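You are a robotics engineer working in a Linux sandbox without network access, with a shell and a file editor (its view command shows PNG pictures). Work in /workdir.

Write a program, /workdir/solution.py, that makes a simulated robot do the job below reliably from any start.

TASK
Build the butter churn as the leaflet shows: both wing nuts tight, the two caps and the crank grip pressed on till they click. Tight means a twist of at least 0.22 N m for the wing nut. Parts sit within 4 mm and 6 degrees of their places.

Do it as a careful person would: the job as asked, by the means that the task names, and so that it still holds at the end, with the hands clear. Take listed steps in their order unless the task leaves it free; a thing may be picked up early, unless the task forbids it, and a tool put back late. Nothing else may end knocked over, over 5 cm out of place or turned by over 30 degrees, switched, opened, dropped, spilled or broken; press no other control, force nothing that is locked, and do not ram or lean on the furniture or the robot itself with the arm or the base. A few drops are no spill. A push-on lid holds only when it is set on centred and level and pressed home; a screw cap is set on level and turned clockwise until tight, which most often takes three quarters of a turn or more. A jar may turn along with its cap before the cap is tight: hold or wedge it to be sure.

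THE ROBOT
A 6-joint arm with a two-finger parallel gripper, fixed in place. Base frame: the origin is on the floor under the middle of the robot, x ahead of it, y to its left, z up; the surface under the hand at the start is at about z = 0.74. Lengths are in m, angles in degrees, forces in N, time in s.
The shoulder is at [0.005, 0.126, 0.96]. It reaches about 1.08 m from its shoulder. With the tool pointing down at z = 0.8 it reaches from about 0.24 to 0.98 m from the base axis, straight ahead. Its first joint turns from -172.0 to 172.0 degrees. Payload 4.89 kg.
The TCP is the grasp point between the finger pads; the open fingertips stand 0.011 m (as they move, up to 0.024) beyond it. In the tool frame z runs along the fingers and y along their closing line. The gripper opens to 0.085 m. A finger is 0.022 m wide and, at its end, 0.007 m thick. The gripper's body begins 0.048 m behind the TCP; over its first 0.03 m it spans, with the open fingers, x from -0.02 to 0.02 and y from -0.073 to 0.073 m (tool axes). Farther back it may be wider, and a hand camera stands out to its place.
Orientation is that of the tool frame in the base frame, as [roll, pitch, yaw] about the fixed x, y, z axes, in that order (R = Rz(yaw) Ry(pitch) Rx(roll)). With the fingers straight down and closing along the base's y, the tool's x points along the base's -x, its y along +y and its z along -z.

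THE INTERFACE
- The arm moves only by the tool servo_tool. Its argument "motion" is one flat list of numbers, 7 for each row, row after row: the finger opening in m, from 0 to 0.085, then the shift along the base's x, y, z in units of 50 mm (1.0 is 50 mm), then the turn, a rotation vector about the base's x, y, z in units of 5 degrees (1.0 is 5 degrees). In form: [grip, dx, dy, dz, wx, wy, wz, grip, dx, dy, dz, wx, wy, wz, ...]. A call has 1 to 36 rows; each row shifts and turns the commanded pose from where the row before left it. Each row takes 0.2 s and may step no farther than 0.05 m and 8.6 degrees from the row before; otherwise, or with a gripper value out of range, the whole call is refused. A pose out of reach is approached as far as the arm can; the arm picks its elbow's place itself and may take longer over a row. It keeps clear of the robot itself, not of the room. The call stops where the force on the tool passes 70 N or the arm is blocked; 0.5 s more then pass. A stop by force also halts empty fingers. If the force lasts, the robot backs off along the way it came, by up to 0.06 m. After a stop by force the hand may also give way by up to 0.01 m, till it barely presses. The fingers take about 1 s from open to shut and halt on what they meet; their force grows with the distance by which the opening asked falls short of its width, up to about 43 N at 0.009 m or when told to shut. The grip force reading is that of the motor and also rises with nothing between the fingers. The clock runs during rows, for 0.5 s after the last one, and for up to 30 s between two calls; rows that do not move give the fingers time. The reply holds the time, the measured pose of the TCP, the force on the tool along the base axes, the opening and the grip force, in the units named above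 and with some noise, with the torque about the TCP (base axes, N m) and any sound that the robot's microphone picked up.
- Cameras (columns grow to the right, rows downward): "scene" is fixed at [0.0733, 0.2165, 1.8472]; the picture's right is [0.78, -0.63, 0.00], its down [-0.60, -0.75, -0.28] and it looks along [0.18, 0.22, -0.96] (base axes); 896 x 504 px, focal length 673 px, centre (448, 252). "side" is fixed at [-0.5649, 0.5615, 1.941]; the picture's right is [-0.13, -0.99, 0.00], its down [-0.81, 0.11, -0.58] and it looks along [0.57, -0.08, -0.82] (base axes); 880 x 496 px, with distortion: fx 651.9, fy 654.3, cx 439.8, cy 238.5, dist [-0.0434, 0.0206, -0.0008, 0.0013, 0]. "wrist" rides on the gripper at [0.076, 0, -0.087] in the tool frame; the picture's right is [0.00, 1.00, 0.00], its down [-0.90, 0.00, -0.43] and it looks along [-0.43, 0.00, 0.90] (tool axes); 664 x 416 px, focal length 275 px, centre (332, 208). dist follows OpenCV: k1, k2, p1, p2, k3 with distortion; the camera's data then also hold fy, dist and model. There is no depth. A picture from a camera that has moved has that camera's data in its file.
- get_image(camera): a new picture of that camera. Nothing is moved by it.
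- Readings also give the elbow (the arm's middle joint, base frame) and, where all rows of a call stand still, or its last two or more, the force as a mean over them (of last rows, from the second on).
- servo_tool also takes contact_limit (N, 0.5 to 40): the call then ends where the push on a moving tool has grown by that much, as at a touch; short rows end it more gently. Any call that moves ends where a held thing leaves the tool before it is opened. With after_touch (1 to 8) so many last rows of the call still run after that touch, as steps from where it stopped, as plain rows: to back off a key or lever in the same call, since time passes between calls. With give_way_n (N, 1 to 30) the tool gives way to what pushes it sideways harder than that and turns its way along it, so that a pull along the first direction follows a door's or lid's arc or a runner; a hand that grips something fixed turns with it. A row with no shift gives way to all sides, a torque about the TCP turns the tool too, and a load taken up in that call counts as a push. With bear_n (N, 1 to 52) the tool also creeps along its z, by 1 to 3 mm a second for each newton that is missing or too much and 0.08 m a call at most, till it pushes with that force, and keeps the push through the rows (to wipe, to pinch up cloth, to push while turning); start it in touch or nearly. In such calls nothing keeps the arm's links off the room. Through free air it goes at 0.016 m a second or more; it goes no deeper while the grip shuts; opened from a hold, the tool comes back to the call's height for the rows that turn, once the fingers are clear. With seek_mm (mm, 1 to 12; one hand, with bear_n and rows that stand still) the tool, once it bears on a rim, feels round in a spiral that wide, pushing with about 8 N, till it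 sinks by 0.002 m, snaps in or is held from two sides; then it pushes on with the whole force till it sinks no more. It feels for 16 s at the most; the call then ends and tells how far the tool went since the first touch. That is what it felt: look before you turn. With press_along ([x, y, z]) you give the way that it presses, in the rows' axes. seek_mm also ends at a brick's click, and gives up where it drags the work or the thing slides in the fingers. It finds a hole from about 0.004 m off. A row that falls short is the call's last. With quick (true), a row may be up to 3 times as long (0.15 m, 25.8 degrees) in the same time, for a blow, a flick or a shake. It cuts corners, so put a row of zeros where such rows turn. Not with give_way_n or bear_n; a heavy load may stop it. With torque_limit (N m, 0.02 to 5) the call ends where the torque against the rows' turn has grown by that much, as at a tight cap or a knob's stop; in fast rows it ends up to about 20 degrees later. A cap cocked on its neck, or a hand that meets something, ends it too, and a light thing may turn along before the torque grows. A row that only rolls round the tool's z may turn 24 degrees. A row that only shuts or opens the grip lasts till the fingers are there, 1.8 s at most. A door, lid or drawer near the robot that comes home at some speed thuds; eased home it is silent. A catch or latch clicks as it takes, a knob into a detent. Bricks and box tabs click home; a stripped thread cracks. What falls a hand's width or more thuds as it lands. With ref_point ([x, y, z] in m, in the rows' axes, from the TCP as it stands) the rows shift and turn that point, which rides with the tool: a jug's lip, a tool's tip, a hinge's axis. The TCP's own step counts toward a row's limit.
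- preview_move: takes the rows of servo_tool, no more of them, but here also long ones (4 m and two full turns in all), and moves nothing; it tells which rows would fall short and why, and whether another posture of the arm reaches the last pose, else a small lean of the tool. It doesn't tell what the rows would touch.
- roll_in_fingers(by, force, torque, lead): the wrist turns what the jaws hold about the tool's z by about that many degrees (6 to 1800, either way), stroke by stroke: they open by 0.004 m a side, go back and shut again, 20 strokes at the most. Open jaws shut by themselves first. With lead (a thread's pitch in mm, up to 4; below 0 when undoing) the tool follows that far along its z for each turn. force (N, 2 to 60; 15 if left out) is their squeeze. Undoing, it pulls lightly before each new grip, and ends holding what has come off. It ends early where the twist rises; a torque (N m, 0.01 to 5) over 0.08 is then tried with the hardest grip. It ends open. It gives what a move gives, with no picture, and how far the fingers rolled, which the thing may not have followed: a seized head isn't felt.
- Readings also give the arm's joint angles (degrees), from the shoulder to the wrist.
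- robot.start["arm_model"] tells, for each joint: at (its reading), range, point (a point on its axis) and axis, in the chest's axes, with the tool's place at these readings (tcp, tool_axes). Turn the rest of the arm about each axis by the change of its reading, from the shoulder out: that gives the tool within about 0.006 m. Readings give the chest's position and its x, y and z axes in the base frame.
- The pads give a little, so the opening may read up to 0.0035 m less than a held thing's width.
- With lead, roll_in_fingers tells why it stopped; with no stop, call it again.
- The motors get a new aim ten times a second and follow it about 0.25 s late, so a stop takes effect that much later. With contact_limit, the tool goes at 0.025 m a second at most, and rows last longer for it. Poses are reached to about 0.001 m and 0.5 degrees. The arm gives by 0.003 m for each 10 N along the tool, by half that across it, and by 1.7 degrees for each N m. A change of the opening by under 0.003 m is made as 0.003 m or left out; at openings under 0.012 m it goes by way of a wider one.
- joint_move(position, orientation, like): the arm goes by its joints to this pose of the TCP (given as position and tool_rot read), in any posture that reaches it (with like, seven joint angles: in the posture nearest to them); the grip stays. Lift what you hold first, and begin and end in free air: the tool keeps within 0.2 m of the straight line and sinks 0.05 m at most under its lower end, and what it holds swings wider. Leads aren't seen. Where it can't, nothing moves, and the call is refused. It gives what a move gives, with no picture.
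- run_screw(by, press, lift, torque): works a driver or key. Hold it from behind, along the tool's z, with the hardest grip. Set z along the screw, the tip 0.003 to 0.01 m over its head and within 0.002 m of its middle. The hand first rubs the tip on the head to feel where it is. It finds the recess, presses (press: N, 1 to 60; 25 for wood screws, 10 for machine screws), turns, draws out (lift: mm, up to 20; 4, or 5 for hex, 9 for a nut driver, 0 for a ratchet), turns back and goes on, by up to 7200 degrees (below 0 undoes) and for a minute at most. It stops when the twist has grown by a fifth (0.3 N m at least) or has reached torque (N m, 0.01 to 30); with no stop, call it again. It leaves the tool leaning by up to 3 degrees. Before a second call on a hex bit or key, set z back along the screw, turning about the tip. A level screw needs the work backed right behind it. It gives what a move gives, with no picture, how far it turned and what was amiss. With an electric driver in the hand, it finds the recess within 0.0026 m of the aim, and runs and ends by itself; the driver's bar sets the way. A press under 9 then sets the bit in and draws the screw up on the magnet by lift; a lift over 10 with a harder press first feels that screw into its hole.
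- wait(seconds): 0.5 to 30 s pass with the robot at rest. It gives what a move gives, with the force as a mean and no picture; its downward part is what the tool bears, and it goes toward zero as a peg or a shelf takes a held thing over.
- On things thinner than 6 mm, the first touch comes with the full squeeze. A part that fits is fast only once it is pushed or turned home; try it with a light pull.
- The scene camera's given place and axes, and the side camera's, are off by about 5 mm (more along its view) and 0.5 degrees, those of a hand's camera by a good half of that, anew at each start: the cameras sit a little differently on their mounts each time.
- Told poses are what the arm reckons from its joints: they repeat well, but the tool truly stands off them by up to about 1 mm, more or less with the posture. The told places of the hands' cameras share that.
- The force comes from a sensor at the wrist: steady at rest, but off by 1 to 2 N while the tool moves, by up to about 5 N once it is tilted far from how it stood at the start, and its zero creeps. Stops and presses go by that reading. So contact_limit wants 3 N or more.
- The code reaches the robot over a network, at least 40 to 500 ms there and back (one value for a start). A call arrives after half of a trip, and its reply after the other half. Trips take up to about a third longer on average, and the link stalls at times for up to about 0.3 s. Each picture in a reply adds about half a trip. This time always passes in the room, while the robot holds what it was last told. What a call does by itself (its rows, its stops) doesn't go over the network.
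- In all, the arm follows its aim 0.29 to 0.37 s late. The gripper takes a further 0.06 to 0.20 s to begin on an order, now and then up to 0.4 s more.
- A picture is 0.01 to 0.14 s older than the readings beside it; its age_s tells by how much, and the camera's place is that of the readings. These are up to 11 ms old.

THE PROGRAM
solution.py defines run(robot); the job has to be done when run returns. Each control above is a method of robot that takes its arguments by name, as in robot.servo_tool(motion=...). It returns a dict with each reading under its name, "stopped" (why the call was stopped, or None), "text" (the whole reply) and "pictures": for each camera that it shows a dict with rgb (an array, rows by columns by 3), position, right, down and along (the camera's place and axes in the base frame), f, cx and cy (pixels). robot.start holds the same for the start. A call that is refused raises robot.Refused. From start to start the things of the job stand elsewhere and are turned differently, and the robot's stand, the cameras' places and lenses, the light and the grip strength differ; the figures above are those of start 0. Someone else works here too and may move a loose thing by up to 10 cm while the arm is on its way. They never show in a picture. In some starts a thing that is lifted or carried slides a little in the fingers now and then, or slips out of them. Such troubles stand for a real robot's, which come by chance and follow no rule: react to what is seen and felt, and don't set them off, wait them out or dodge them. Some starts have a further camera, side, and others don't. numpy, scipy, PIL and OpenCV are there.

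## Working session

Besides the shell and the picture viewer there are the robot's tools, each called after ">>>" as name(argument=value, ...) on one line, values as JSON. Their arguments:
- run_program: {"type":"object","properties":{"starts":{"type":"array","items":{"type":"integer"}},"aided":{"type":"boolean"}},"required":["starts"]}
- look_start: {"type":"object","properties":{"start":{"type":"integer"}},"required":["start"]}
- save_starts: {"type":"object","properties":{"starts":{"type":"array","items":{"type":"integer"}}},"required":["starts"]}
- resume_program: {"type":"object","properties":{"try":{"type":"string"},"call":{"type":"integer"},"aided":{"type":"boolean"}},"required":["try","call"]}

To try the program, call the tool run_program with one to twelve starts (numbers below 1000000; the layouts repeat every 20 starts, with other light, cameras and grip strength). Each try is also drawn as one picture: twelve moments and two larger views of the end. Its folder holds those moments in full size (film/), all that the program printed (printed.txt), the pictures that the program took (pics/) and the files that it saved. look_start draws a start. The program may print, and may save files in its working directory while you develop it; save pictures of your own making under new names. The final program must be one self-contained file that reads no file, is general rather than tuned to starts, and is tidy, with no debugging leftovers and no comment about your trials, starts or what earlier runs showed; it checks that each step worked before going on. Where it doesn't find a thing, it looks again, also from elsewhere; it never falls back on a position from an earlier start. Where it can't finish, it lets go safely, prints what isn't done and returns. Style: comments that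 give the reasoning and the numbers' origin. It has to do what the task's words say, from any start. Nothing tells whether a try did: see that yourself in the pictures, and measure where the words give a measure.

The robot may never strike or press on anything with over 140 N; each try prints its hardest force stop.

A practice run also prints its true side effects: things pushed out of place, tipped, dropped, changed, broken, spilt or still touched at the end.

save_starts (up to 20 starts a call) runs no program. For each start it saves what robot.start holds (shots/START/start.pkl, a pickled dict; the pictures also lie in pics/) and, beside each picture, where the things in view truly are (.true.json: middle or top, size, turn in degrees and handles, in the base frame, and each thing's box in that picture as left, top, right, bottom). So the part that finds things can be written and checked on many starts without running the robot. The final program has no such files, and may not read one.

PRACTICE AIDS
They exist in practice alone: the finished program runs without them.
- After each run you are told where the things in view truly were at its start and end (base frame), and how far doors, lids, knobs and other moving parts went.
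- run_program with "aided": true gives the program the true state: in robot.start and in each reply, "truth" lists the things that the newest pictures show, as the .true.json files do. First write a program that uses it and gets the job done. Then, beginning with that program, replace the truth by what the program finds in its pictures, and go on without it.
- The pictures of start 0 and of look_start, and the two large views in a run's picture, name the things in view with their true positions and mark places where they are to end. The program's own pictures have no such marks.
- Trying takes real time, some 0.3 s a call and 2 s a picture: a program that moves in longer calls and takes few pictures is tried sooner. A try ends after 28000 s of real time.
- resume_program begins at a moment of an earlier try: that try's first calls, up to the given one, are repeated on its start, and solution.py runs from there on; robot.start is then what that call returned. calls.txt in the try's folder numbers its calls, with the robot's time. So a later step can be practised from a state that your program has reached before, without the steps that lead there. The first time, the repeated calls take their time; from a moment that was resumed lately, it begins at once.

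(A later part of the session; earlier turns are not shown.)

```bash
cd /workdir; cat src/3_vision.py
```

```text
# ------------------------------------------------------------------------------------------ vision

TOOL = frame(turn=(0, 180, 0))   # the tool frame in the hand frame
OPEN = 85.0

# The wrist camera in the hand frame, by its drawing; its axes are the picture's right, down and along.
MOUNT = TOOL @ frame((76.33, 0, -86.66), (0, -25.43, 0)) @ at(yaw=90)

# Straight stretches of the fully open hand's outline as this camera sees it, in the tool frame (the
# -y finger; the other is its mirror image). Measured once from the gripper's pictures.
HAND_OUTLINE = np.array([
    [[-11.18, -42.82, 6.05], [-11.17, -42.76, -24.79]], [[11.15, -48.00, 7.07], [10.99, -42.67, 6.98]],
    [[6.78, -42.31, 9.77], [-4.19, -42.42, 10.03]], [[16.67, -30.80, -47.96], [16.68, -24.24, -55.63]],
    [[10.19, -14.32, -48.92], [10.18, -8.79, -48.92]], [[12.00, -72.96, -48.76], [11.93, -73.98, -41.30]],
    [[7.35, -65.65, -33.60], [7.30, -61.41, -31.96]], [[7.01, -56.03, -22.05], [7.04, -56.02, -12.91]],
    [[10.17, -6.60, -49.27], [10.14, -1.29, -50.67]]])


def finger_length(opening):
    """How far the fingertips stand below the TCP: they swing on links as the hand shuts."""
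    return float(np.interp(opening, [0, 20, 30, 45, 60, 85], [23.8, 23.9, 23.3, 21.7, 18.9, 11.0]))


def hand_blocks(opening):
    """The pads, the links behind them and the palm as boxes (low corner, high corner) in the hand frame."""
    tip, half = -finger_length(opening), opening / 2
    blocks = [((-20, -45, 48), (20, 45, 80))]
    for low, high in (((-11, half, tip), (11, half + 7.5, tip + 38)),
                      ((-11, half + 3, tip + 19), (11, half + 15, tip + 38)),
                      ((-14, half, tip + 38), (14, half + 31, 60))):
        blocks += [(low, high), ((low[0], -high[1], low[2]), (high[0], -low[1], high[2]))]
    return np.array(blocks, float)


def sample(image, pixels):
    """The image's values at any array of pixel positions."""
    flat = pixels.reshape(-1, pixels.shape[-2], 2).astype(np.float32)
    values = cv2.remap(image, flat, None, cv2.INTER_LINEAR, borderMode=cv2.BORDER_REPLICATE)
    return values.reshape(*pixels.shape[:-1], -1)


class View:
    """A wrist picture with the pose of the hand that took it."""

    def __init__(self, picture, hand, mount, opening):
        self.image = cv2.GaussianBlur(picture["rgb"].astype(np.float32), (0, 0), 0.7)
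        self.focal = picture["f"]
        self.centre = np.array([picture["cx"], picture["cy"]]) - 0.5
        self.hand, self.mount, self.opening = hand, mount, opening
        self.free = np.zeros(self.image.shape[:2], np.uint8)
        self.free[3:-3, 3:-3] = 1
        for low, high in hand_blocks(opening):
            self.cover(apply(hand, np.stack(np.meshgrid(*np.c_[low - 0.7, high + 0.7]), -1).reshape(-1, 3)))

    def cover(self, corners):
        """Marks what lies behind a body with these corners as not shown."""
        cv2.fillConvexPoly(self.free, cv2.convexHull(np.int32(self.project(corners))), 0)

    @property
    def camera(self):
        return self.hand @ self.mount

    @property
    def eye(self):
        return self.camera[:3, 3]

    def project(self, points):
        local = apply(inv(self.camera), points)
        return local[..., :2] / np.maximum(local[..., 2:], 1.0) * self.focal + self.centre

    def shows(self, pixels):
        """Which pixels lie in the picture and are not covered by the hand."""
        rows, columns = self.free.shape
        pixels = np.rint(pixels).astype(int)
        return self.free[np.clip(pixels[..., 1], 0, rows - 1), np.clip(pixels[..., 0], 0, columns - 1)] > 0

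    def normals(self, points, directions):
        """Pixels of edge points, and the unit normals of their edges in the picture."""
        pixels = self.project(points)
        along = self.project(points + 0.1 * directions) - pixels
        along /= norm(along, axis=1, keepdims=True) + 1e-9
        return pixels, np.c_[along[:, 1], -along[:, 0]]

    def find_edges(self, pixels, normals, reach):
        """Offset and strength of the strongest edge within about `reach` pixels along each normal."""
        steps = np.arange(-reach - 1, reach + 1.01, 0.5)
        line = pixels[:, None] + normals[:, None] * steps[:, None]
        beside = np.c_[-normals[:, 1], normals[:, 0]][:, None] * 0.7
        profile = sum(sample(self.image, line + k * beside) for k in (-1, 0, 1)) / 3
        slope = norm(profile[:, 2:] - profile[:, :-2], axis=2)
        before, here, after, steps = slope[:, :-2], slope[:, 1:-1], slope[:, 2:], steps[2:-2]
        peaks = here * (here >= before) * (here >= after)
        best = np.arange(len(pixels)), np.argmax(peaks * np.exp(-0.5 * (steps / (0.8 * reach)) ** 2), 1)
        bend = np.minimum(before[best] - 2 * here[best] + after[best], -1e-6)
        return steps[best[1]] + np.clip(0.25 * (before[best] - after[best]) / bend, -0.5, 0.5), peaks[best]


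def visible_edges(shape, pose, view, others):
    """The shape's edges (points, directions, weights; base frame) that the view shows past `others`."""
    points, directions, weights = shape.edges(apply(inv(pose), view.eye))
    points, directions = apply(pose, points), directions @ pose[:3, :3].T
    seen = view.shows(view.project(points))
    for other in others:
        if norm(other.pose[:2, 3] - pose[:2, 3]) < other.shape.radius + shape.radius + 150 and seen.any():
            into = inv(other.pose)
            seen[seen] = ~other.shape.hides(apply(into, points[seen]), apply(into, view.eye), 0.3)
    return points[seen], directions[seen], weights[seen]


def fit(shape, pose, views, spread, others=(), pivot=None, reaches=(5, 3, 2, 2)):
    """Moves `pose` until the shape's edges lie on those in the views.

    `spread` is how far it is thought to be off: along and about the axes of `pivot` (by default its own).
    Returns the pose and the share of the model's edges that the pictures confirm.
    """
    pivot = pose if pivot is None else pivot
    local, step, share = inv(pivot) @ pose, np.zeros(6), 0.0
    prior = 1 / (np.array(spread, float) + 1e-4) ** 2

    def posed(step):
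        return pivot @ frame(step[:3], step[3:]) @ local

    for reach in reaches:
        pose, rows = posed(step), []
        for view in views:
            points, directions, weights = visible_edges(shape, pose, view, others)
            if len(points):
                pixels, normals = view.normals(points, directions)
                offsets, strengths = view.find_edges(pixels, normals, reach)
                own = apply(inv(pose), points)
                slopes = [np.sum((view.project(apply(posed(step + 0.01 * axis), own)) - pixels) * normals, 1) / 0.01
                          for axis in np.eye(6)]
                rows.append(np.c_[np.transpose(slopes), offsets, strengths, weights])
        if not rows:
            return pose, 0.0
        rows = np.vstack(rows)
        slopes, (offsets, strengths, weights) = rows[:, :6], rows[:, 6:].T
        # Picture grain makes slopes of up to 3 grey levels a pixel; from 20 on an edge is as good as any.
        trust = weights * np.clip((strengths - 2) / 18, 0, 1)
        change = np.zeros(6)
        for width in np.geomspace(reach, max(0.3, reach / 8), 5):
            # An edge is good to 0.25 pixel, but neighbours err alike: hence 0.7 pixel for each point.
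            weighted = slopes.T * trust / (1 + ((offsets - slopes @ change) / width) ** 2) / 0.7 ** 2
            change = np.linalg.solve(weighted @ slopes + np.diag(prior), weighted @ offsets - prior * step)
        step = step + change
        confirmed = np.clip((strengths - 2) / 4, 0, 1) * np.exp(-0.5 * ((offsets - slopes @ change) / 0.6) ** 2)
        share = np.sum(weights * confirmed) / (np.sum(weights) + 5)
    return posed(step), share


def calibrate(views):
    """The camera's true mount, from where it sees the open hand; it sits some mm off its drawing."""
    # Most views show the light table behind the dark hand, so a high percentile gives a clean outline.
    grey = np.percentile([view.image.mean(2) for view in views], 70, axis=0).astype(np.float32)
    ends = apply(TOOL, np.vstack([HAND_OUTLINE, HAND_OUTLINE[:, ::-1] * [1, -1, 1]]))
    points = (ends[:, :1] + (ends[:, 1:] - ends[:, :1]) * np.linspace(0, 1, 10)[:, None]).reshape(-1, 3)
    directions = np.repeat(ends[:, 1] - ends[:, 0], 10, 0) / 10
    probe = copy(views[0])
    probe.hand = np.eye(4)
    # Unknown are the mount's shift and turn, and how far blur shifts a dark-to-light edge, in pixels.
    prior = 1 / np.array([1.7, 1.7, 3.6, 0.2, 0.2, 0.2, 0.3]) ** 2

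    def seen_with(step):
        probe.mount = MOUNT @ frame(step[:3], step[3:6])
        return probe.normals(points, directions)

    def rises(pixels, normals, span):
        half = normals * span / 2
        return np.maximum(sample(grey, pixels + half) - sample(grey, pixels - half), 0)[..., 0]

    def refine(step):
        for reach in (6, 4, 3, 2, 2):
            pixels, normals = seen_with(step)
            slopes = np.c_[np.transpose([np.sum((seen_with(step + 0.01 * axis)[0] - pixels) * normals, 1) / 0.01
                                         for axis in np.eye(7)[:6]]), np.ones(len(points))]
            steps = np.arange(-reach, reach + 0.01, 0.25)
            rise = rises(pixels[:, None] + normals[:, None] * steps[:, None], normals[:, None], 1)
            peak = steps[np.argmax(rise * np.exp(-0.5 * (steps / reach) ** 2), 1)]
            around = rise ** 2 * (abs(steps - peak[:, None]) <= 1.5)
            offsets = around @ steps / (around.sum(1) + 1e-9) - step[6]
            trust = np.clip(rise.max(1) / 8, 0, 1) * np.all(abs(pixels - probe.centre) < probe.centre - 4, 1)
            change = np.zeros(7)
            for width in np.geomspace(reach, max(0.2, reach / 8), 6):
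                weighted = slopes.T * trust / (1 + ((offsets - slopes @ change) / width) ** 2) / 0.25 ** 2
                change = np.linalg.solve(weighted @ slopes + np.diag(prior), weighted @ offsets - prior * step)
            step = step + change
        return trust @ np.exp(-0.5 * ((offsets - slopes @ change) / 0.3) ** 2), step

    # A mm is 4 pixels on the hand's near parts, more than a fit can bridge. So a grid of shifts comes first.
    ranges = [np.arange(-most, most + 0.1, 1.2) for most in (7.2, 7.2, 13.2, 0, 0, 0, 0)]
    shifts = np.stack(np.meshgrid(*ranges), -1).reshape(-1, 7)
    contrast = [np.minimum(rises(*seen_with(shift), 8), 25).sum() for shift in shifts]
    _, step = max((refine(shift) for shift in shifts[np.argsort(contrast)[-8:]]), key=lambda result: result[0])
    return MOUNT @ frame(step[:3], step[3:6])


def likeness(colours, colour):
    """0 to 1: how well colours match a given one. Lamps change brightness far more than they change hue."""
    ratio = np.log((colours + 10) / (np.array(colour, np.float32) + 10))
    brightness = ratio.mean(-1, keepdims=True)
    return np.exp(-0.5 * ((brightness[..., 0] / 0.5) ** 2 + (norm(ratio - brightness, axis=-1) / 0.2) ** 2))


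def edginess(view, pixels):
    """0 to 1: whether the picture has an edge at these pixels. Grain and soft shadows make a contrast of under 0.15."""
    around = sample(view.image, pixels[:, None] + 2.5 * towards(np.arange(0, 360, 60)).T)
    contrast = norm(np.ptp(around, axis=1), axis=1) / (norm(around.mean(1), axis=1) + 20)
    return np.clip((contrast - 0.15) / 0.2, 0, 1)


def colour_match(shape, pose, views):
    """How well the shape's top faces have their colours, in the view where they match best."""
    matches = []
    for view in views:
        eye, found = apply(inv(pose), view.eye), []
        for slab in (slab for slab in shape.slabs if slab.colour):
            inward = np.c_[-slab.tangents[:, 1], slab.tangents[:, 0]] * min(-0.8 * slab.distances.min(), 3)
            points = np.c_[slab.rim + inward, np.full(len(inward), slab.top)]
            pixels = view.project(apply(pose, points[~shape.hides(points, eye, -0.4)]))
            found += list(likeness(sample(view.image, pixels), slab.colour)[view.shows(pixels)]) if len(pixels) else []
        matches += [np.median(found)] if found else []
    return max(matches, default=0.0) if any(slab.colour for slab in shape.slabs) else 1.0


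def grain(image):
    """The direction of an image's edges as (cos, sin) of twice its angle, fading where they are faint."""
    image = cv2.GaussianBlur(image, (0, 0), 0.6).reshape(*image.shape[:2], -1)
    down, right = np.gradient(image, axis=(0, 1))
    scale = np.sum(right ** 2 + down ** 2, 2) + 5.0 ** 2
    return np.sum(right ** 2 - down ** 2, 2) / scale, np.sum(2 * right * down, 2) / scale


def scan(shape, view, base, centre, half, count):
    """The likeliest poses of the shape standing at height `base`, within `half` of `centre` in x and y.

    The picture is redrawn as seen from straight above, once for each slab's height, and matched against
    the slabs' outlines and colours at every place and turn.
    """
    pixel = (view.eye[2] - base) / view.focal
    cell = max(pixel, min(shape.radius / 14, 3.0))
    reach = int(shape.radius / cell) + 3
    line = np.arange(-int(half / cell) - reach, int(half / cell) + reach + 1) * cell
    grid = np.stack(np.meshgrid(centre[0] + line, centre[1] + line, [0.0]), -1)[:, :, 0]
    patch = np.stack(np.meshgrid(*[np.arange(-reach, reach + 1) * cell] * 2, [0.0]), -1)[:, :, 0]
    image = cv2.GaussianBlur(view.image, (0, 0), 0.4 * cell / pixel)
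    layers = []
    for slab in shape.slabs:
        if base + slab.top < view.eye[2] - 40:
            pixels = view.project(grid + [0, 0, base + slab.top])
            colours, shown = sample(image, pixels), view.shows(pixels).astype(np.float32)
            layers.append((slab, [part * shown for part in grain(colours)],
                           slab.colour and likeness(colours, slab.colour) * shown))

    def match(field, template):
        return cv2.filter2D(field, -1, np.float32(template), borderType=cv2.BORDER_CONSTANT)

    turns = max(1, int(np.ceil(np.radians(shape.period) * shape.radius / (3 * cell))))
    scores = []
    for yaw in np.arange(turns) * shape.period / turns:
        own = apply(at(yaw=-yaw), patch)
        edges, edge_total, tint, tint_total = 0, 0, 0, 0
        for slab, directions, tints in layers:
            inside = np.clip(0.5 - slab.distance(own) / cell, 0, 1)
            bare = np.all([other.distance(own) > -1 for other in shape.slabs if other.top > slab.top], 0)
            for field, template in zip(directions, grain(np.float32(20 * inside))):
                edges, edge_total = edges + match(field, template * bare), edge_total + np.sum((template * bare) ** 2)
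            if slab.colour:
                tint, tint_total = tint + match(tints, inside * bare), tint_total + np.sum(inside * bare)
        scores.append(edges / edge_total * (tint / tint_total if tint_total else 1))
    best, poses = np.max(scores, 0), []
    for _ in range(count):
        row, column = np.unravel_index(np.argmax(best), best.shape)
        turn = np.argmax([score[row, column] for score in scores])
        poses.append(at(*grid[row, column, :2], base, turn * shape.period / turns))
        best[norm(grid - grid[row, column], axis=2) < min(shape.radius, 25)] = -1
    return poses
```

```bash
cd /workdir; ls runs/046_start513 runs/046_start513/pics | head -80; cat dev/pp.py; cat dev/t16.py; tail -80 runs/046_start513/calls.txt | cut -c1-150
```

```text
runs/046_start513:
calls.txt
film
film.png
pics
printed.txt
solution.py

runs/046_start513/pics:
000_scene.json
000_scene.png
000_side.json
000_side.png
000_wrist.json
000_wrist.png
004_wrist.json
004_wrist.png
006_wrist.json
006_wrist.png
009_wrist.json
009_wrist.png
011_wrist.json
011_wrist.png
014_wrist.json
014_wrist.png
016_wrist.json
016_wrist.png
019_wrist.json
019_wrist.png
021_wrist.json
021_wrist.png
024_wrist.json
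024_wrist.png
026_wrist.json
026_wrist.png
029_wrist.json
029_wrist.png
034_wrist.json
034_wrist.png
040_wrist.json
040_wrist.png
043_wrist.json
043_wrist.png
048_wrist.json
048_wrist.png
054_wrist.json
054_wrist.png
056_wrist.json
056_wrist.png
059_wrist.json
059_wrist.png
061_wrist.json
061_wrist.png
067_wrist.json
067_wrist.png
070_wrist.json
070_wrist.png
075_wrist.json
075_wrist.png
081_wrist.json
081_wrist.png
083_wrist.json
083_wrist.png
085_wrist.json
085_wrist.png
088_wrist.json
088_wrist.png
094_wrist.json
094_wrist.png
096_wrist.json
096_wrist.png
100_wrist.json
100_wrist.png
109_wrist.json
109_wrist.png
111_wrist.json
111_wrist.png
113_wrist.json
113_wrist.png
117_wrist.json
"""pp.py RUN n,n,.. [cols]: the run's own pictures"""
import sys,glob,numpy as np; from PIL import Image; from sheet import sheet,lab
run=glob.glob(f'/workdir/runs/{sys.argv[1]}*')[0]; fs=sorted(glob.glob(run+'/pics/*wrist.png'))
if len(sys.argv)<3: print([f.split('/')[-1][:3] for f in fs]); sys.exit()
sheet([lab(np.array(Image.open(f'{run}/pics/{int(n):03d}_wrist.png').convert('RGB')),n) for n in sys.argv[2].split(',')],2,'/workdir/dev/v.png')
from lib import *
from PIL import Image
def pic(run,n,mount,opening):
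    c=json.load(open(f'/workdir/runs/{run}/pics/{n:03d}_wrist.json')); c['rgb']=np.array(Image.open(f'/workdir/runs/{run}/pics/{n:03d}_wrist.png').convert('RGB'))
    C=np.eye(4); C[:3,:3]=Rotation.from_matrix(np.transpose([c['right'],c['down'],c['along']])).as_matrix(); C[:3,3]=1000*np.array(c['position'])
    return View(c,C@inv(MOUNT),mount,opening)
def six(T): return np.r_[T[:3, 3], turn_of(inv(level(T)) @ T)[:2], yaw_of(T)]
if __name__=='__main__':
    run='039_start411'; mount=calibrate([pic(run,n,MOUNT,85) for n in (4,6,9,11,14,16,19,21,24,26)]); print(six(inv(MOUNT)@mount))
    ims=[]; pose=at(375,728,751.5)
    for a,b,o in ((29,33,85),(47,51,31),(57,61,31),(67,71,31),(77,81,31),(87,91,31)):
        top,view=pic(run,a,mount,o),pic(run,b,mount,31)
        pose,s=best_fit(SEAT,[pose,*scan(SEAT,top,pose[2,3],pose[:2,3],15,1)],[top],(2,2,.3,0,0,3)); print(a,'find',f'{s:.2f}',six(pose))
        spread=np.array((2,2,2,0,0,0))
        for fall in (0,8): p,s=fit(SEAT,at(z=-fall)@pose,[top,view],spread,reaches=(4,3,2,2)); print('   ',fall,f'{s:.2f}',six(p))
        p,s=best_fit(SEAT,[at(z=-f)@pose for f in (0,8)],[top,view],spread,reaches=(4,3,2,2))
        q,s2=fit(SEAT,p,[view],spread/4,reaches=(2,2)); print('    alone',f'{s2:.2f}',six(q))
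        q2,s3=fit(SEAT,p,[view],(2,2,2,3,3,0),reaches=(5,3,2,2)); print('    free ',f'{s3:.2f}',six(q2))
        if a in (29,47): ims+=[crop(top,[(SEAT,p,())],330),crop(view,[(SEAT,q,())],330)]
    sheet(ims,4,'v.png')
98 258.7 s servo_tool
99 260.9 s servo_tool
100 263.2 s servo_tool
101 263.4 s get_image
102 268.9 s servo_tool
103 269.1 s get_image
104 271.0 s servo_tool
105 271.2 s get_image
106 274.2 s servo_tool
107 274.5 s get_image
108 276.4 s servo_tool
109 279.7 s servo_tool
110 285.2 s servo_tool
111 287.0 s servo_tool
112 289.7 s servo_tool
113 289.9 s get_image
114 292.0 s servo_tool
115 292.2 s get_image
116 298.0 s servo_tool
117 298.2 s get_image
118 300.8 s servo_tool
119 301.1 s get_image
120 302.9 s servo_tool
121 305.4 s servo_tool
122 307.6 s servo_tool
123 309.9 s servo_tool
124 310.1 s get_image
125 316.0 s servo_tool
126 316.3 s get_image
127 318.1 s servo_tool
128 318.4 s get_image
129 321.2 s servo_tool
130 321.4 s get_image
131 323.1 s servo_tool
132 326.5 s servo_tool
133 332.0 s servo_tool
134 334.0 s servo_tool
135 336.7 s servo_tool
136 337.0 s get_image
137 339.0 s servo_tool
138 339.3 s get_image
139 340.8 s servo_tool
140 342.5 s servo_tool
141 344.0 s servo_tool
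142 345.7 s servo_tool
143 345.9 s get_image
144 348.5 s servo_tool
145 353.7 s servo_tool
146 355.1 s servo_tool
147 356.6 s servo_tool
148 359.3 s servo_tool
149 361.4 s servo_tool
150 361.6 s get_image
151 364.2 s servo_tool
152 369.4 s servo_tool
153 370.8 s servo_tool
154 372.3 s servo_tool
155 375.0 s servo_tool
156 377.1 s servo_tool
157 377.3 s get_image
158 380.0 s servo_tool
159 385.2 s servo_tool
160 386.5 s servo_tool
161 388.0 s servo_tool
162 390.8 s servo_tool
163 392.8 s servo_tool
164 393.0 s get_image
165 395.7 s servo_tool
166 400.8 s servo_tool
167 402.1 s servo_tool
168 403.7 s servo_tool
169 406.4 s servo_tool
170 408.4 s servo_tool
171 408.7 s get_image
172 411.3 s servo_tool
173 416.5 s servo_tool
174 417.9 s servo_tool
175 419.4 s servo_tool
176 422.1 s servo_tool
177 423.8 s servo_tool
```

```bash
cd /workdir/dev; python pp.py 046_start513; ls ../runs/046_start513/pics | grep wrist.png | tail -25 | tr '\n' ' '
```

```text
['000', '004', '006', '009', '011', '014', '016', '019', '021', '024', '026', '029', '034', '040', '043', '048', '054', '056', '059', '061', '067', '070', '075', '081', '083', '085', '088', '094', '096', '100', '109', '111', '113', '117', '122', '125', '127', '129', '136', '138', '140', '143', '148', '150', '153', '155', '162', '164', '169', '177', '185', '192', '200']
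096_wrist.png 100_wrist.png 109_wrist.png 111_wrist.png 113_wrist.png 117_wrist.png 122_wrist.png 125_wrist.png 127_wrist.png 129_wrist.png 136_wrist.png 138_wrist.png 140_wrist.png 143_wrist.png 148_wrist.png 150_wrist.png 153_wrist.png 155_wrist.png 162_wrist.png 164_wrist.png 169_wrist.png 177_wrist.png 185_wrist.png 192_wrist.png 200_wrist.png 
```

```bash
cd /workdir/dev; python pp.py 046_start513 153,155,162,164,169,200
```

```text
(no output)
```

View /workdir/dev/v.png

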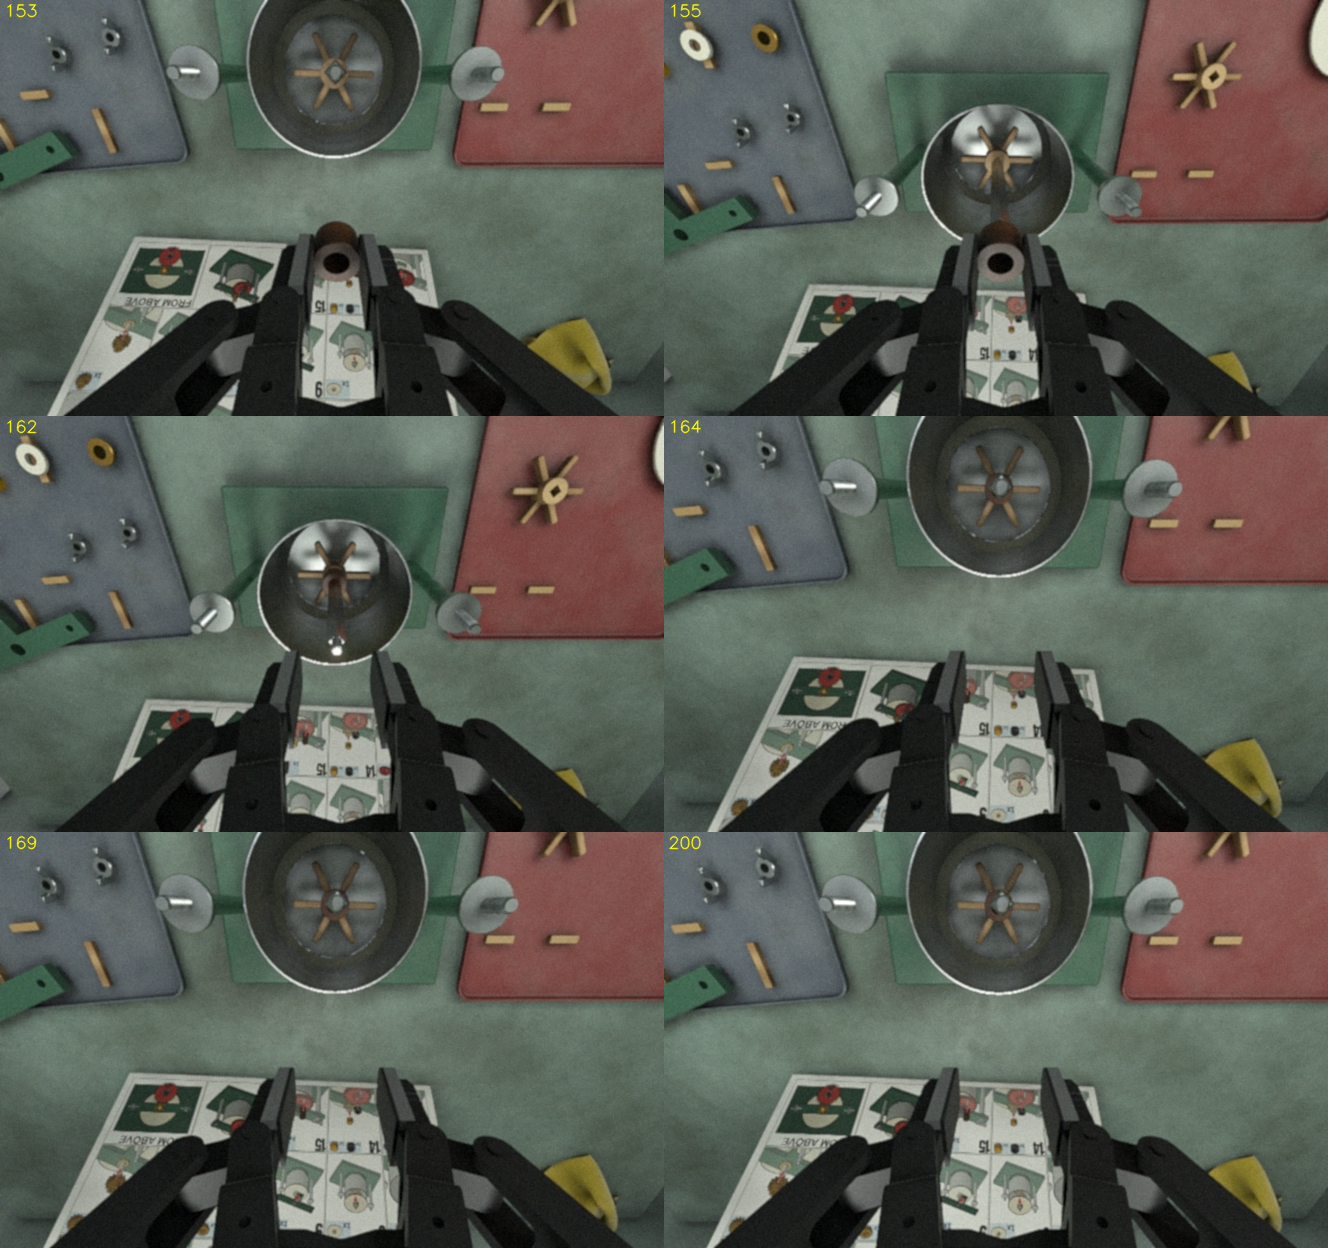

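```bash
cd /workdir/dev; cat lib.py | head -60; sed -n 1,171p ../src/2_shapes.py
```

```text
import sys,glob,pickle,time,json; sys.path.insert(0,'/workdir/dev')
for _f in sorted(glob.glob('/workdir/src/[0-9]_*.py')): exec(compile(open(_f).read(),_f,'exec'))
from sheet import sheet,lab
from tab import truth
np.set_printoptions(precision=2,suppress=True,linewidth=170)
def handpose(c,r):
    T=np.eye(4); T[:3,:3]=Rotation.from_matrix(np.array([c['right'],c['down'],c['along']]).T@MOUNT[:3,:3].T).as_matrix(); T[:3,3]=np.array(r['position'])*1000; return T
def survey(s):
    pics=pickle.load(open(f'/workdir/runs/010_start{s}/pics.pkl','rb'))[0]
    vs=[View(c,handpose(c,r),MOUNT,85) for c,r,_ in pics]
    m=calibrate(vs)
    return [View(c,handpose(c,r),m,85) for c,r,_ in pics]
def crop(v,items,size=300,pad=8,gamma=.7,text=''):
    """items: list of (shape,pose,others)"""
    uv=[v.project(visible_edges(sh,p,v,o)[0]) for sh,p,o in items]
    a=np.vstack(uv) if sum(map(len,uv)) else np.array([[0,0],[663,415.]])
    lo=np.clip(a.min(0)-pad,0,[640,400]).astype(int); hi=np.clip(a.max(0)+pad,lo+10,[664,416]).astype(int); s=size/max(hi-lo)
    im=cv2.resize((255*(np.clip(v.image[lo[1]:hi[1],lo[0]:hi[0]],0,255)/255)**gamma).astype(np.uint8),None,fx=s,fy=s,interpolation=cv2.INTER_CUBIC)
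    for k,u in enumerate(uv):
        for q in (u-lo+.5)*s-.5: cv2.circle(im,(int(q[0]*16),int(q[1]*16)),10,[(0,255,255),(255,0,255),(255,255,0)][k%3],-1,cv2.LINE_AA,4)
    return lab(im,text)
KIND={'churn stand':STAND,'rubber seat':SEAT,'churn pot':POT,'square shaft':SHAFT,'wooden dasher':DASHER,'wooden spacer':SPACER,'splash lid':LID,'churn bridge':BRIDGE,'flanged bush':BUSH,'small gear':GEAR,'thrust washer':WASHER,'crank wheel':WHEEL,'wing nut':NUT,'shaft cap':SHAFT_CAP}
def true_poses(s):
    out=[]
    for t in truth(s%20):
        sh=KIND[t['name']]; T=at(t['centre'][0]*1000,t['centre'][1]*1000,t['foot_top_z'][0]*1000,t['yaw'])
        if sh is BRIDGE: T=T@at(0,25.3)
        if sh is WHEEL: out+=[(AXLE_CAP,T@at(-30.6,119.3),0),(GRIP,T@at(27.4,119.4),0)]
        out.append((sh,T,t['tilt']))
    return out
# ------------------------------------------------------------------------------------------ shapes

def circle(radius, x=0.0, y=0.0):
    return np.array([x, y]) + radius * towards(np.arange(0, 360, 360 / 72)).T


def box(width, length, x=0.0, y=0.0):
    return np.array([x, y]) + np.array([[1, 1], [-1, 1], [-1, -1], [1, -1]]) * [width / 2, length / 2]


def diamond(side):
    return side / np.sqrt(2) * towards(np.arange(0, 360, 90)).T


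def star(count, flank, root=()):
    """Outline of `count` teeth, one on the x axis. `flank`: (radius, width) of a tooth, root to tip."""
    tooth = [(r, -w / 2) for r, w in flank] + [(r, w / 2) for r, w in flank[::-1]] + list(root)
    tooth = np.c_[tooth, np.zeros(len(tooth))]
    return np.vstack([apply(at(yaw=360 * i / count), tooth)[:, :2] for i in range(count)])


class Slab:
    """An upright prism from `bottom` to `top`, with a counter-clockwise outline and through holes."""
    CELL = 0.25     # of the map of distances to the outline; finer than a pixel at the closest view
    MARGIN = 12.0   # of that map round the outline

    def __init__(self, bottom, top, outline, *holes, colour=None):
        self.bottom, self.top, self.colour = bottom, top, colour
        self.loops = [outline] + [hole[::-1] for hole in holes]
        self.corner = outline.min(0) - self.MARGIN
        columns, rows = ((np.ptp(outline, axis=0) + 2 * self.MARGIN) / self.CELL).astype(int)
        solid = np.zeros((rows, columns), np.uint8)
        cv2.fillPoly(solid, [np.int32((loop - self.corner) / self.CELL * 16) for loop in self.loops], 1, shift=4)
        self.distances = self.CELL * (cv2.distanceTransform(1 - solid, cv2.DIST_L2, 5)
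                                      - cv2.distanceTransform(solid, cv2.DIST_L2, 5))
        self.rim, self.tangents = (np.vstack(part) for part in zip(*map(self._sample, self.loops)))

    def moved(self, pose):
        outline, *holes = (apply(pose, np.c_[loop, np.zeros(len(loop))])[:, :2] for loop in self.loops)
        return Slab(self.bottom + pose[2, 3], self.top + pose[2, 3], outline, *(hole[::-1] for hole in holes),
                    colour=self.colour)

    @staticmethod
    def _sample(loop):
        """Evenly spread points of a loop (1.2 mm apart, fewer on long loops) and its direction there."""
        sides = np.roll(loop, -1, 0) - loop
        lengths = norm(sides, axis=1)
        ends = np.cumsum(lengths)
        count = int(np.clip(ends[-1] / 1.2, 16, 200 if len(loop) < 100 else 400))
        along = (np.arange(count) + 0.5) * ends[-1] / count
        side = np.searchsorted(ends, along)
        tangents = sides[side] / lengths[side, None]
        return loop[side] + tangents * (along - ends[side] + lengths[side])[:, None], tangents

    def distance(self, points):
        """How far points lie outside the cross-section (negative inside), at most about MARGIN."""
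        cell = np.rint((points[..., :2] - self.corner) / self.CELL).astype(int)
        rows, columns = self.distances.shape
        return self.distances[np.clip(cell[..., 1], 0, rows - 1), np.clip(cell[..., 0], 0, columns - 1)]

    def edges(self, eye):
        """Points, directions and weights of the edges that face `eye`."""
        flat = np.c_[self.tangents, np.zeros(len(self.rim))]
        outward = np.c_[flat[:, 1], -flat[:, 0]]
        facing = np.sum(outward * (eye[:2] - self.rim), 1) > 0
        # Contact shadows blur a lower rim, so it counts for less.
        found = [(np.c_[self.rim, np.full(len(flat), self.top)], flat, 1.0),
                 (np.c_[self.rim, np.full(len(flat), self.bottom)][facing], flat[facing], 0.4)]
        count = min(int((self.top - self.bottom - 1) / 1.5), 40)
        heights = np.linspace(self.bottom, self.top, count + 2)[1:-1]
        # Upright edges show where the outline turns away from the eye; on teeth they are too crowded.
        outline = self.loops[0]
        sides = np.roll(outline, -1, 0) - outline
        facing = np.sum(np.c_[sides[:, 1], -sides[:, 0]] * (eye[:2] - outline), 1) > 0
        turning = outline[facing != np.roll(facing, 1)]
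        if len(turning) <= 4:
            found += [(np.c_[np.tile(xy, (count, 1)), heights], np.tile([0, 0, 1.0], (count, 1)), 1.0)
                      for xy in turning]
        return [(points, directions, np.full(len(points), weight)) for points, directions, weight in found]

    def hides(self, points, eye, slack):
        """Which points are hidden from `eye` by this slab, grown by `slack`."""
        rise = eye[2] - points[:, 2]
        enter = np.clip((self.bottom - slack - points[:, 2]) / rise, 0, 1)
        leave = np.clip((self.top + slack - points[:, 2]) / rise, 0, 1)
        hidden = np.zeros(len(points), bool)
        near = leave > enter
        if near.any():
            rays = (eye - points[near])[:, :2]
            longest = (norm(rays, axis=1) * (leave - enter)[near]).max()
            steps = np.linspace(0, 1, int(longest / np.clip(-self.distances.min(), 0.7, 3)) + 2)
            share = enter[near, None] + (leave - enter)[near, None] * steps
            hidden[near] = self.distance(points[near, None, :2] + share[..., None] * rays[:, None]).min(1) < slack
        return hidden


class Shape:
    """A part, its origin in the middle of its underside. It looks the same after a turn by `period`."""

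    def __init__(self, name, period, *slabs):
        self.name, self.period, self.slabs = name, period, slabs
        self.height = max(slab.top for slab in slabs)
        self.radius = max(norm(slab.loops[0], axis=1).max() for slab in slabs)

    def hides(self, points, eye, slack):
        return np.any([slab.hides(points, eye, slack) for slab in self.slabs], 0)

    def edges(self, eye):
        """Points, directions and weights of the edges that can be seen from `eye`."""
        points, directions, weights = (np.concatenate(part) for part in
                                       zip(*(edge for slab in self.slabs for edge in slab.edges(eye))))
        seen = ~self.hides(points, eye, -0.4)   # shrunk, or an edge would be hidden by its own slab
        return points[seen], directions[seen], weights[seen]

    def clearance(self, points):
        """How far points stay from the part, at most about Slab.MARGIN."""
        return np.min([np.maximum(slab.distance(points), points[:, 2] - slab.top) for slab in self.slabs], 0)


# Sizes as measured with the wrist camera; colours (RGB) as it sees the top faces in neutral light.
GREEN, WOOD, BRASS, CREAM = (70, 97, 78), (178, 152, 110), (180, 150, 72), (208, 210, 187)
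RED, BLACK, STEEL, YELLOW, BROWN = (163, 65, 55), (49, 50, 49), (160, 165, 162), (198, 165, 60), (104, 73, 53)
ROUND = 0.0          # the period of a part that looks the same at any turn
POST_X = 85.0        # the stand's posts, and the bridge's end holes, from the middle
AXLE_Y = -52.5       # the crank wheel's axle on the bridge
CRANK_Y = -25.9      # the crank pin on the wheel

STAND = Shape("stand", 180,
              Slab(0, 23.3, box(228.7, 154.4), colour=GREEN),
              Slab(24, 36, circle(55.5), circle(52.5)),
              *(Slab(bottom, top, circle(radius, x)) for x in (-POST_X, POST_X)
                for bottom, top, radius in ((24, 152.5, 6.8), (152.5, 156, 14.7), (156, 179.5, 3.9))))
SEAT = Shape("rubber seat", ROUND, Slab(0, 5, circle(50.1), circle(35.7), colour=BLACK))
POT = Shape("pot", ROUND,
            Slab(19, 105, circle(58), circle(56.9)), Slab(0, 8, circle(49.7)),
            Slab(8, 17.3, circle(9), circle(3.8), colour=(175, 170, 150)))
SHAFT = Shape("shaft", 90,
              Slab(0, 18, circle(3.5)), Slab(18, 21.2, circle(8.55), colour=(185, 190, 187)),
              Slab(21.2, 164, diamond(8)), Slab(164, 170.7, circle(3.9)), Slab(170.7, 173, circle(2.3)))
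DASHER = Shape("dasher", 180,
               Slab(0, 11.5, star(6, [(11.7, 5.3), (35.5, 5.3)]), circle(8), colour=WOOD),
               Slab(0, 20, circle(12), diamond(8), colour=WOOD))
SPACER = Shape("spacer", ROUND, Slab(0, 20, circle(10.85), circle(5.8), colour=(97, 77, 64)))
LID = Shape("splash lid", ROUND,
            Slab(6, 9, circle(60), circle(8), colour=CREAM),
            Slab(0, 21.3, circle(13.4), circle(6.9)))
BRIDGE = Shape("bridge", 360,
               Slab(0, 12, np.array([[101.75, 15.85], [-101.75, 15.85], [-101.75, -15.85], [-14.9, -15.85],
                                     [-14.9, -66.4], [14.9, -66.4], [14.9, -15.85], [101.75, -15.85]]),
                    circle(8.73), circle(4.5, POST_X), circle(4.5, -POST_X), colour=GREEN),
               Slab(12, 40, circle(4.9, 0, AXLE_Y)), Slab(40, 50, circle(3.9, 0, AXLE_Y)))
WASHER = Shape("thrust washer", ROUND, Slab(0, 4, circle(13), circle(5.2), colour=CREAM))
BUSH = Shape("flanged bush", ROUND,
             Slab(0, 8, circle(7.9), circle(5.9)), Slab(8, 12, circle(11.65), circle(5.9), colour=BRASS))
NUT = Shape("wing nut", 180,
            Slab(0, 11, circle(8.2), circle(3.9), colour=STEEL),
            Slab(4, 17.6, box(9, 3.6, 11.8)), Slab(4, 17.6, box(9, 3.6, -11.8)))
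GEAR = Shape("small gear", 90,
             Slab(0, 12, star(12, [(11.7, 4.3), (14.4, 3.7), (17.2, 1.6)]), circle(7), colour=BRASS),
             Slab(12, 23.6, circle(9.7), diamond(8.13), colour=BRASS))
WHEEL = Shape("crank wheel", 360,
              Slab(0, 12, star(30, [(34.1, 4.1), (36, 4.0), (39.6, 1.9)]), circle(7), colour=RED),
              Slab(12, 23.7, circle(12.45), circle(4.95), colour=RED),
              Slab(12, 34.3, circle(3.6, 0, CRANK_Y)))
AXLE_CAP = Shape("black cap", ROUND,
                 Slab(0, 12.7, circle(10.8), colour=BLACK), Slab(12.7, 15, circle(8.9), colour=BLACK))
SHAFT_CAP = Shape("yellow cap", ROUND,
                  Slab(0, 12.7, circle(8.45), colour=YELLOW), Slab(12.7, 15, circle(6.5), colour=YELLOW))
GRIP = Shape("crank grip", ROUND,
             Slab(0, 40, circle(9.3), colour=BROWN), Slab(40, 42.3, circle(7.4), colour=BROWN))
```

```bash
cd /workdir; cat src/1_geometry.py src/4_arm.py; cat dev/debug.py dev/full.py dev/build.sh
```

```text
"""Builds the butter churn of the leaflet, guided by the wrist camera and the wrist's force sensor.

Every part is modelled as a stack of flat slabs. A part is found by matching the model's outline and
colour to pictures from above, and measured by fitting the model's edges to closer pictures. It is
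measured again in the fingers, brought onto its seat under a force limit, and looked at once more
after the hand has let go.

Lengths are in mm, angles in degrees, forces in N. A pose is a 4 x 4 matrix. The "hand" frame is the
tool frame turned upright: origin at the TCP, z up along the fingers, y along their closing line and
x the way the wrist camera looks (the hand's "heading").
"""
from copy import copy

import cv2
import numpy as np
from numpy.linalg import inv, norm
from scipy.spatial.transform import Rotation


class Trouble(Exception):
    """A step did not work; the message says how."""


# ---------------------------------------------------------------------------------------- geometry

def frame(place=(0, 0, 0), turn=(0, 0, 0)):
    """The pose with this origin and this rotation vector."""
    pose = np.eye(4)
    pose[:3, :3] = Rotation.from_rotvec(turn, degrees=True).as_matrix()
    pose[:3, 3] = place
    return pose


def at(x=0.0, y=0.0, z=0.0, yaw=0.0):
    return frame((x, y, z), (0, 0, yaw))


def apply(pose, points):
    return np.asarray(points, float) @ pose[:3, :3].T + pose[:3, 3]


def turn_of(pose):
    return Rotation.from_matrix(pose[:3, :3]).as_rotvec(degrees=True)


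def yaw_of(pose):
    return np.degrees(np.arctan2(pose[1, 0] - pose[0, 1], pose[0, 0] + pose[1, 1]))


def tilt_of(pose):
    return np.degrees(np.arccos(min(pose[2, 2], 1.0)))


def level(pose):
    return at(*pose[:3, 3], yaw_of(pose))


def wrap(angle, period=360.0):
    return (angle + period / 2) % period - period / 2


def bearing(point):
    return np.degrees(np.arctan2(point[1], point[0]))


def towards(angle):
    return np.array([np.cos(np.radians(angle)), np.sin(np.radians(angle))])

# --------------------------------------------------------------------------------------------- arm

def shoulder_angle(point):
    """The first joint's angle with the TCP above `point`: its axis is at x = 60, the wrist 134 beside the arm."""
    offset = np.asarray(point)[:2] - [60, 0]
    return bearing(offset) - np.degrees(np.arcsin(min(134 / norm(offset), 1)))


def wrist_roll(hand):
    """The last joint's angle; it stops at about 170 either way."""
    return wrap(shoulder_angle(hand[:3, 3]) - yaw_of(hand))


def within_reach(hand):
    """The pose, drawn in or pushed out to where the arm reaches with the fingers about down.

    Upper arm and forearm span 817 from the shoulder at z = 960 to a wrist 242 above and 100 behind the TCP.
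    Close by, the wrist would meet the robot's body; those limits are preview_move's.
    """
    wrist = apply(hand, (0, 0, 242))
    nearest = np.interp(wrist[2] - 242, [800, 900, 1020, 1110], [310, 355, 420, 435])
    place = wrist[:2] * max(nearest / norm(wrist[:2]), 1)
    farthest = np.hypot(np.sqrt(812 ** 2 - (wrist[2] - 960) ** 2) + 100, 134)
    place = [60, 0] + (place - [60, 0]) * min(farthest / norm(place - [60, 0]), 1)
    return at(*place - wrist[:2]) @ hand


def path(start, goal, pace, ease=False):
    """Poses on the straight way to `goal`, at most `pace` and 8 degrees apart, rolling the way the wrist can."""
    swing = (shoulder_angle(goal[:3, 3]) - shoulder_angle(start[:3, 3])) - (wrist_roll(goal) - wrist_roll(start))
    leans = [turn_of(inv(level(pose)) @ pose) for pose in (start, goal)]
    count = max(norm((goal - start)[:3, 3]) / pace, (abs(swing) + norm(leans[1] - leans[0])) / 8)
    shares = np.linspace(0, 1, int(count * (1.6 if ease else 1)) + 2)[1:]
    if ease:
        shares = (1 - np.cos(np.pi * shares)) / 2
    return [at(*(start + share * (goal - start))[:3, 3], yaw_of(start) + share * swing)
            @ frame(turn=leans[0] + share * (leans[1] - leans[0])) for share in shares]


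class Arm:
    """Moves the hand and keeps its latest readings."""

    def __init__(self, robot):
        self.robot, self.mount, self.opening = robot, MOUNT, OPEN
        self.clicks = 0   # push fits heard to snap on, less those heard to pop off
        self.read(robot.start)
        self.aim = self.pose   # rows add to the commanded pose, which the readings miss by up to 0.6

    def read(self, reply):
        tool = frame(1000 * np.array(reply["position"]))
        tool[:3, :3] = Rotation.from_euler("xyz", reply["tool_rot"], degrees=True).as_matrix()
        self.pose = tool @ inv(TOOL)
        self.width = 1000 * reply["gripper_width"]
        self.stopped, self.text = reply["stopped"], reply["text"]
        heard = " ".join(line for line in self.text.splitlines() if line.startswith("heard"))
        self.clicks += heard.count("snap") - heard.count("pop")

    def run(self, poses, **limits):
        """Sends one row for each pose. Returns whether the robot cut the call short."""
        for first in range(0, len(poses), 36):
            rows, aims = [], [self.aim]
            for pose in poses[first:first + 36]:
                # The robot rounds a row to 0.1; rounding here keeps the sum of the rows known.
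                shift, turn = (pose - aims[-1])[:3, 3].round(1), turn_of(pose @ inv(aims[-1])).round(1)
                rows += [self.opening / 1000, *shift / 50, *turn / 5]
                aims.append(frame(aims[-1][:3, 3] + shift, turn) @ at(*-aims[-1][:3, 3]) @ aims[-1])
            try:
                self.read(self.robot.servo_tool(motion=[float(value) for value in rows], **limits))
            except self.robot.Refused as refusal:
                raise Trouble(f"the robot refused a move ({refusal})") from refusal
            self.aim = self.pose if self.stopped or "bear_n" in limits else aims[-1]
            if self.stopped:
                if "on the row's line" in self.text:   # after a touch, the command keeps its sideways miss
                    nearest = min(aims, key=lambda aim: norm((aim - self.pose)[:3, 3]))
                    self.aim = at(z=(self.pose - nearest)[2, 3]) @ nearest
                return True
        return False

    def move(self, *goals, pace=45):
        """Goes through free air by way of `goals`, and rests at the last so that the readings are steady."""
        for _ in range(2):   # a second time if the reckoned aim proves wrong, as it may after a push
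            poses = [self.aim]
            for goal in goals:
                poses += path(poses[-1], goal, pace, ease=True) + [goal]
            if self.run([within_reach(pose) for pose in poses[1:] + [goal]]):
                raise Trouble(f"a move was cut short ({self.stopped})")
            miss = norm((self.pose - goal)[:3, 3])
            if miss < 2:
                return
            self.aim, goals = self.pose, [goal]
            if "out of reach" in self.text:   # as near as it gets: good enough for a look, and a touch is felt anyway
                return
        if miss > 4:
            raise Trouble("the arm fell short of its aim")

    def feel(self, goal, limit, doubt=4.0):
        """Goes towards `goal` until the push has grown by `limit`. Returns how far short of it the hand stopped.

        A fingertip that meets something rigid strikes with about 4 N for each mm a second. So the hand
        goes at 15 mm a second, and at 6 over the last stretch, of length `doubt`, where it expects to touch.
        """
        way = (goal - self.aim)[:3, 3]
        near = at(*-way * min(doubt / (norm(way) + 1e-9), 1)) @ goal
        self.run(path(self.aim, near, 3) + path(near, goal, 1.2), contact_limit=limit)
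        return (self.pose - goal)[2, 3]

    def lift(self, height, pace=45):
        self.move(within_reach(at(z=height) @ self.aim), pace=pace)

    def roll(self, goal, pace, about=(0, 0, 0), sink=0.0, **limits):
        """Rolls about the vertical through `about` (hand frame) until the last joint is at `goal`.

        A rising joint angle is clockwise from above. The first row stands still, and so lasts until
        the fingers are at their opening.
        """
        turn, axis = wrist_roll(self.aim) - goal, at(*apply(self.aim, about))
        return self.run([axis @ at(z=-sink * share, yaw=turn * share) @ inv(axis) @ self.aim
                         for share in np.linspace(0, 1, int(abs(turn) / pace) + 2)], **limits)

    def set_opening(self, opening):
        self.opening = float(np.clip(opening, 0, OPEN))
        self.run([self.aim] * 3)

    def settle(self, goal, point, tolerance):
        """Brings `point` (hand frame) to within `tolerance` of where `goal` has it, in x and y.

        The arm ends each move up to 0.6 off its aim and ignores smaller corrections, but the readings
        show the miss, and it differs with each approach. So the hand steps aside and comes back.
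        """
        self.move(goal)
        for turn in range(0, 12 * 137, 137):
            if norm((apply(self.pose, point) - apply(goal, point))[:2]) < tolerance * (1 + turn / 1500):
                break
            # A miss that keeps its direction is an error in the reckoned aim; a quarter of each is put down to that.
            self.aim = at(*(self.pose - self.aim)[:3, 3] / 4) @ self.aim
            self.run([at(*3 * towards(turn), 1) @ goal, goal, goal, goal])

    def look(self):
        picture = self.robot.get_image(camera="wrist")["pictures"]["wrist"]
        hand = self.pose.copy()
        # The picture's axes tell the hand's turn more finely than the readings' tenths of a degree.
        axes = np.transpose([picture["right"], picture["down"], picture["along"]])
        hand[:3, :3] = Rotation.from_matrix(axes @ MOUNT[:3, :3].T).as_matrix()
        return View(picture, hand, self.mount, self.width)


# ======================================================================= development hooks only
import pickle, os, time, traceback, sys
np.set_printoptions(precision=2, suppress=True, linewidth=170)
SHAPES = {s.name: s for s in [STAND, *KIT]}
LOG = open('log.txt', 'w'); CROPS = []; VIEWS = []
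import builtins
def log(*a): builtins.print(*a, file=LOG, flush=True)
def six(T): return np.r_[T[:3, 3], turn_of(inv(level(T)) @ T)[:2], yaw_of(T)]
class Proxy:
    def __init__(s, r, n): s.r, s.n, s.start, s.Refused = r, n, r.start, r.Refused
    def __getattr__(s, name):
        def f(**k):
            s.n += 1; r = getattr(s.r, name)(**k)
            lim = {a: b for a, b in k.items() if a != 'motion'}
            if name != 'get_image':
                extra = [l.replace('the force on the tool changed by as much as was asked; the commanded pose now lies on the row\'s line, as far along as the tool got', 'TOUCH') for l in r['text'].split('\n') if l.split(':')[0] not in KNOWN]
                m = [l for l in r['text'].split('\n') if l.startswith('mean force')]
                if lim and lim!={'contact_limit':8} or extra or r['stopped'] or VERBOSE: log(f'   #{s.n}', name[:5], lim, np.array(r['position']) * 1000, 'yaw', round(wrap(r['tool_rot'][2] + 180), 1), 'F', m[0][12:] if m else r['ft_force'], 'T', r['ft_torque'], 'w', round(r['gripper_width'] * 1000, 1), r['gripper_force'], extra or '')
            return r
        return f
KNOWN = {'stops so far', 'mean force', 'clock', 'position', 'tool_rot', 'ft_force', 'ft_torque', 'gripper_width', 'gripper_force', 'joint angles', 'elbow', "joints allow a turn about the tool's z of", 'chest position', 'chest axes'}
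VERBOSE = False
def logged(inner):
    def f(shape, pose, views, spread, others=(), **k):
        out, share = inner(shape, pose, views, spread, others, **k)
        fr = sys._getframe(1); who = fr.f_code.co_name
        if who == '<genexpr>': who = 'proud'
        if who == 'measure': who = fr.f_back.f_code.co_name
        if who not in ('identify', 'best_fit', '<listcomp>', '<lambda>', 'true_turn'):
            pose = pose[0] if isinstance(pose, list) else pose
            v = views[-1]; ref = inv(v.hand) if who == 'check_hold' else np.eye(4); d = six(ref @ out) - six(ref @ pose); d[5] = wrap(d[5])
            log(f'  {len(CROPS)} {who} {shape.name} v{[getattr(x, "n", -1) for x in views]} {share:.2f}', six(ref @ out), 'd', d)
            CROPS.append((v.n, shape.name, out, [(o.shape.name, o.pose.copy()) for o in others], share, pose))
        return out, share
    return f
fit = logged(fit); best_fit = logged(best_fit)
_feel = Arm.feel
def feel(self, goal, *a):
    short = _feel(self, goal, *a); log(f'   short {sys._getframe(1).f_code.co_name} {short:.1f}', (self.pose - goal)[:2, 3]); return short
Arm.feel = feel
_print = builtins.print
def print(*a, **k):
    if 'file' not in k: log('!!', *a)
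    _print(*a, **k)
_look = Arm.look
def look(self):
    r = self.robot; got = []
    class Tap:
        def get_image(s, **k): got.append(r.get_image(**k)); return got[0]
    self.robot = Tap()
    try: v = _look(self)
    finally: self.robot = r
    v.n = len(VIEWS); VIEWS.append((got[0]['pictures']['wrist'], v.hand, v.opening)); return v
Arm.look = look
def save(job, tag):
    a = job.arm
    pickle.dump(dict(n=a.robot.n, things=[(t.shape.name, t.pose, t.built) for t in job.things], held=job.things.index(job.held) if job.held else None,
                     rest={k: v for k, v in job.__dict__.items() if k not in ('arm', 'things', 'held', 'placed')}, arm={k: v for k, v in a.__dict__.items() if k != 'robot'}), open(f'state_{tag}.pkl', 'wb'))
    log(f'== {tag} call {a.robot.n} real {time.time() - T0:.0f} sim', a.text.split('\n')[0], 'clicks', a.clicks)
def load(robot, path):
    S = pickle.load(open(path, 'rb')); job = Job(Proxy(robot, S['n'])); job.arm.__dict__.update(S['arm']); job.__dict__.update(S['rest']); job.tried_headings = []
    for n, p, b in S['things']: job.things.append(Thing(SHAPES[n], p)); job.things[-1].built = b
    job.held = None if S['held'] is None else job.things[S['held']]
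    return job
T0 = time.time()
def finish(job):
    pickle.dump((VIEWS, CROPS, job.arm.mount), open('views.pkl', 'wb'))

_carry = Job.carry_out
def carry(self, step):
    save(self, str(STEPS.index(step))); log('#####', step.shape.name); _carry(self, step)
Job.carry_out = carry
JOBS = []
_init = Job.__init__
def init(self, robot): _init(self, robot); JOBS.append(self)
Job.__init__ = init
_run = run
def guarded(f):
    try: f()
    except Exception: traceback.print_exc(file=LOG); builtins.print(traceback.format_exc()[-300:])
    save(JOBS[-1], 'end'); finish(JOBS[-1])
def run(robot): guarded(lambda: _run(Proxy(robot, 0)))
def resume(robot, folder, first, last=17):
    job = load(robot, f'/workdir/runs/{folder}/state_{first}.pkl')
    def f():
        for step in STEPS[first:last]: job.carry_out(step)
        if last == 17: job.set_crank()
        job.withdraw()
    guarded(f)
#!/bin/sh
# build.sh [x.py]: solution.py from src/, with the dev hooks and a driver appended when one is named
cd /workdir; if [ -n "$1" ]; then cat src/[0-9]_*.py dev/debug.py "$1" > solution.py; else cat src/[0-9]_*.py > solution.py; fi; python3 -m py_compile solution.py
```

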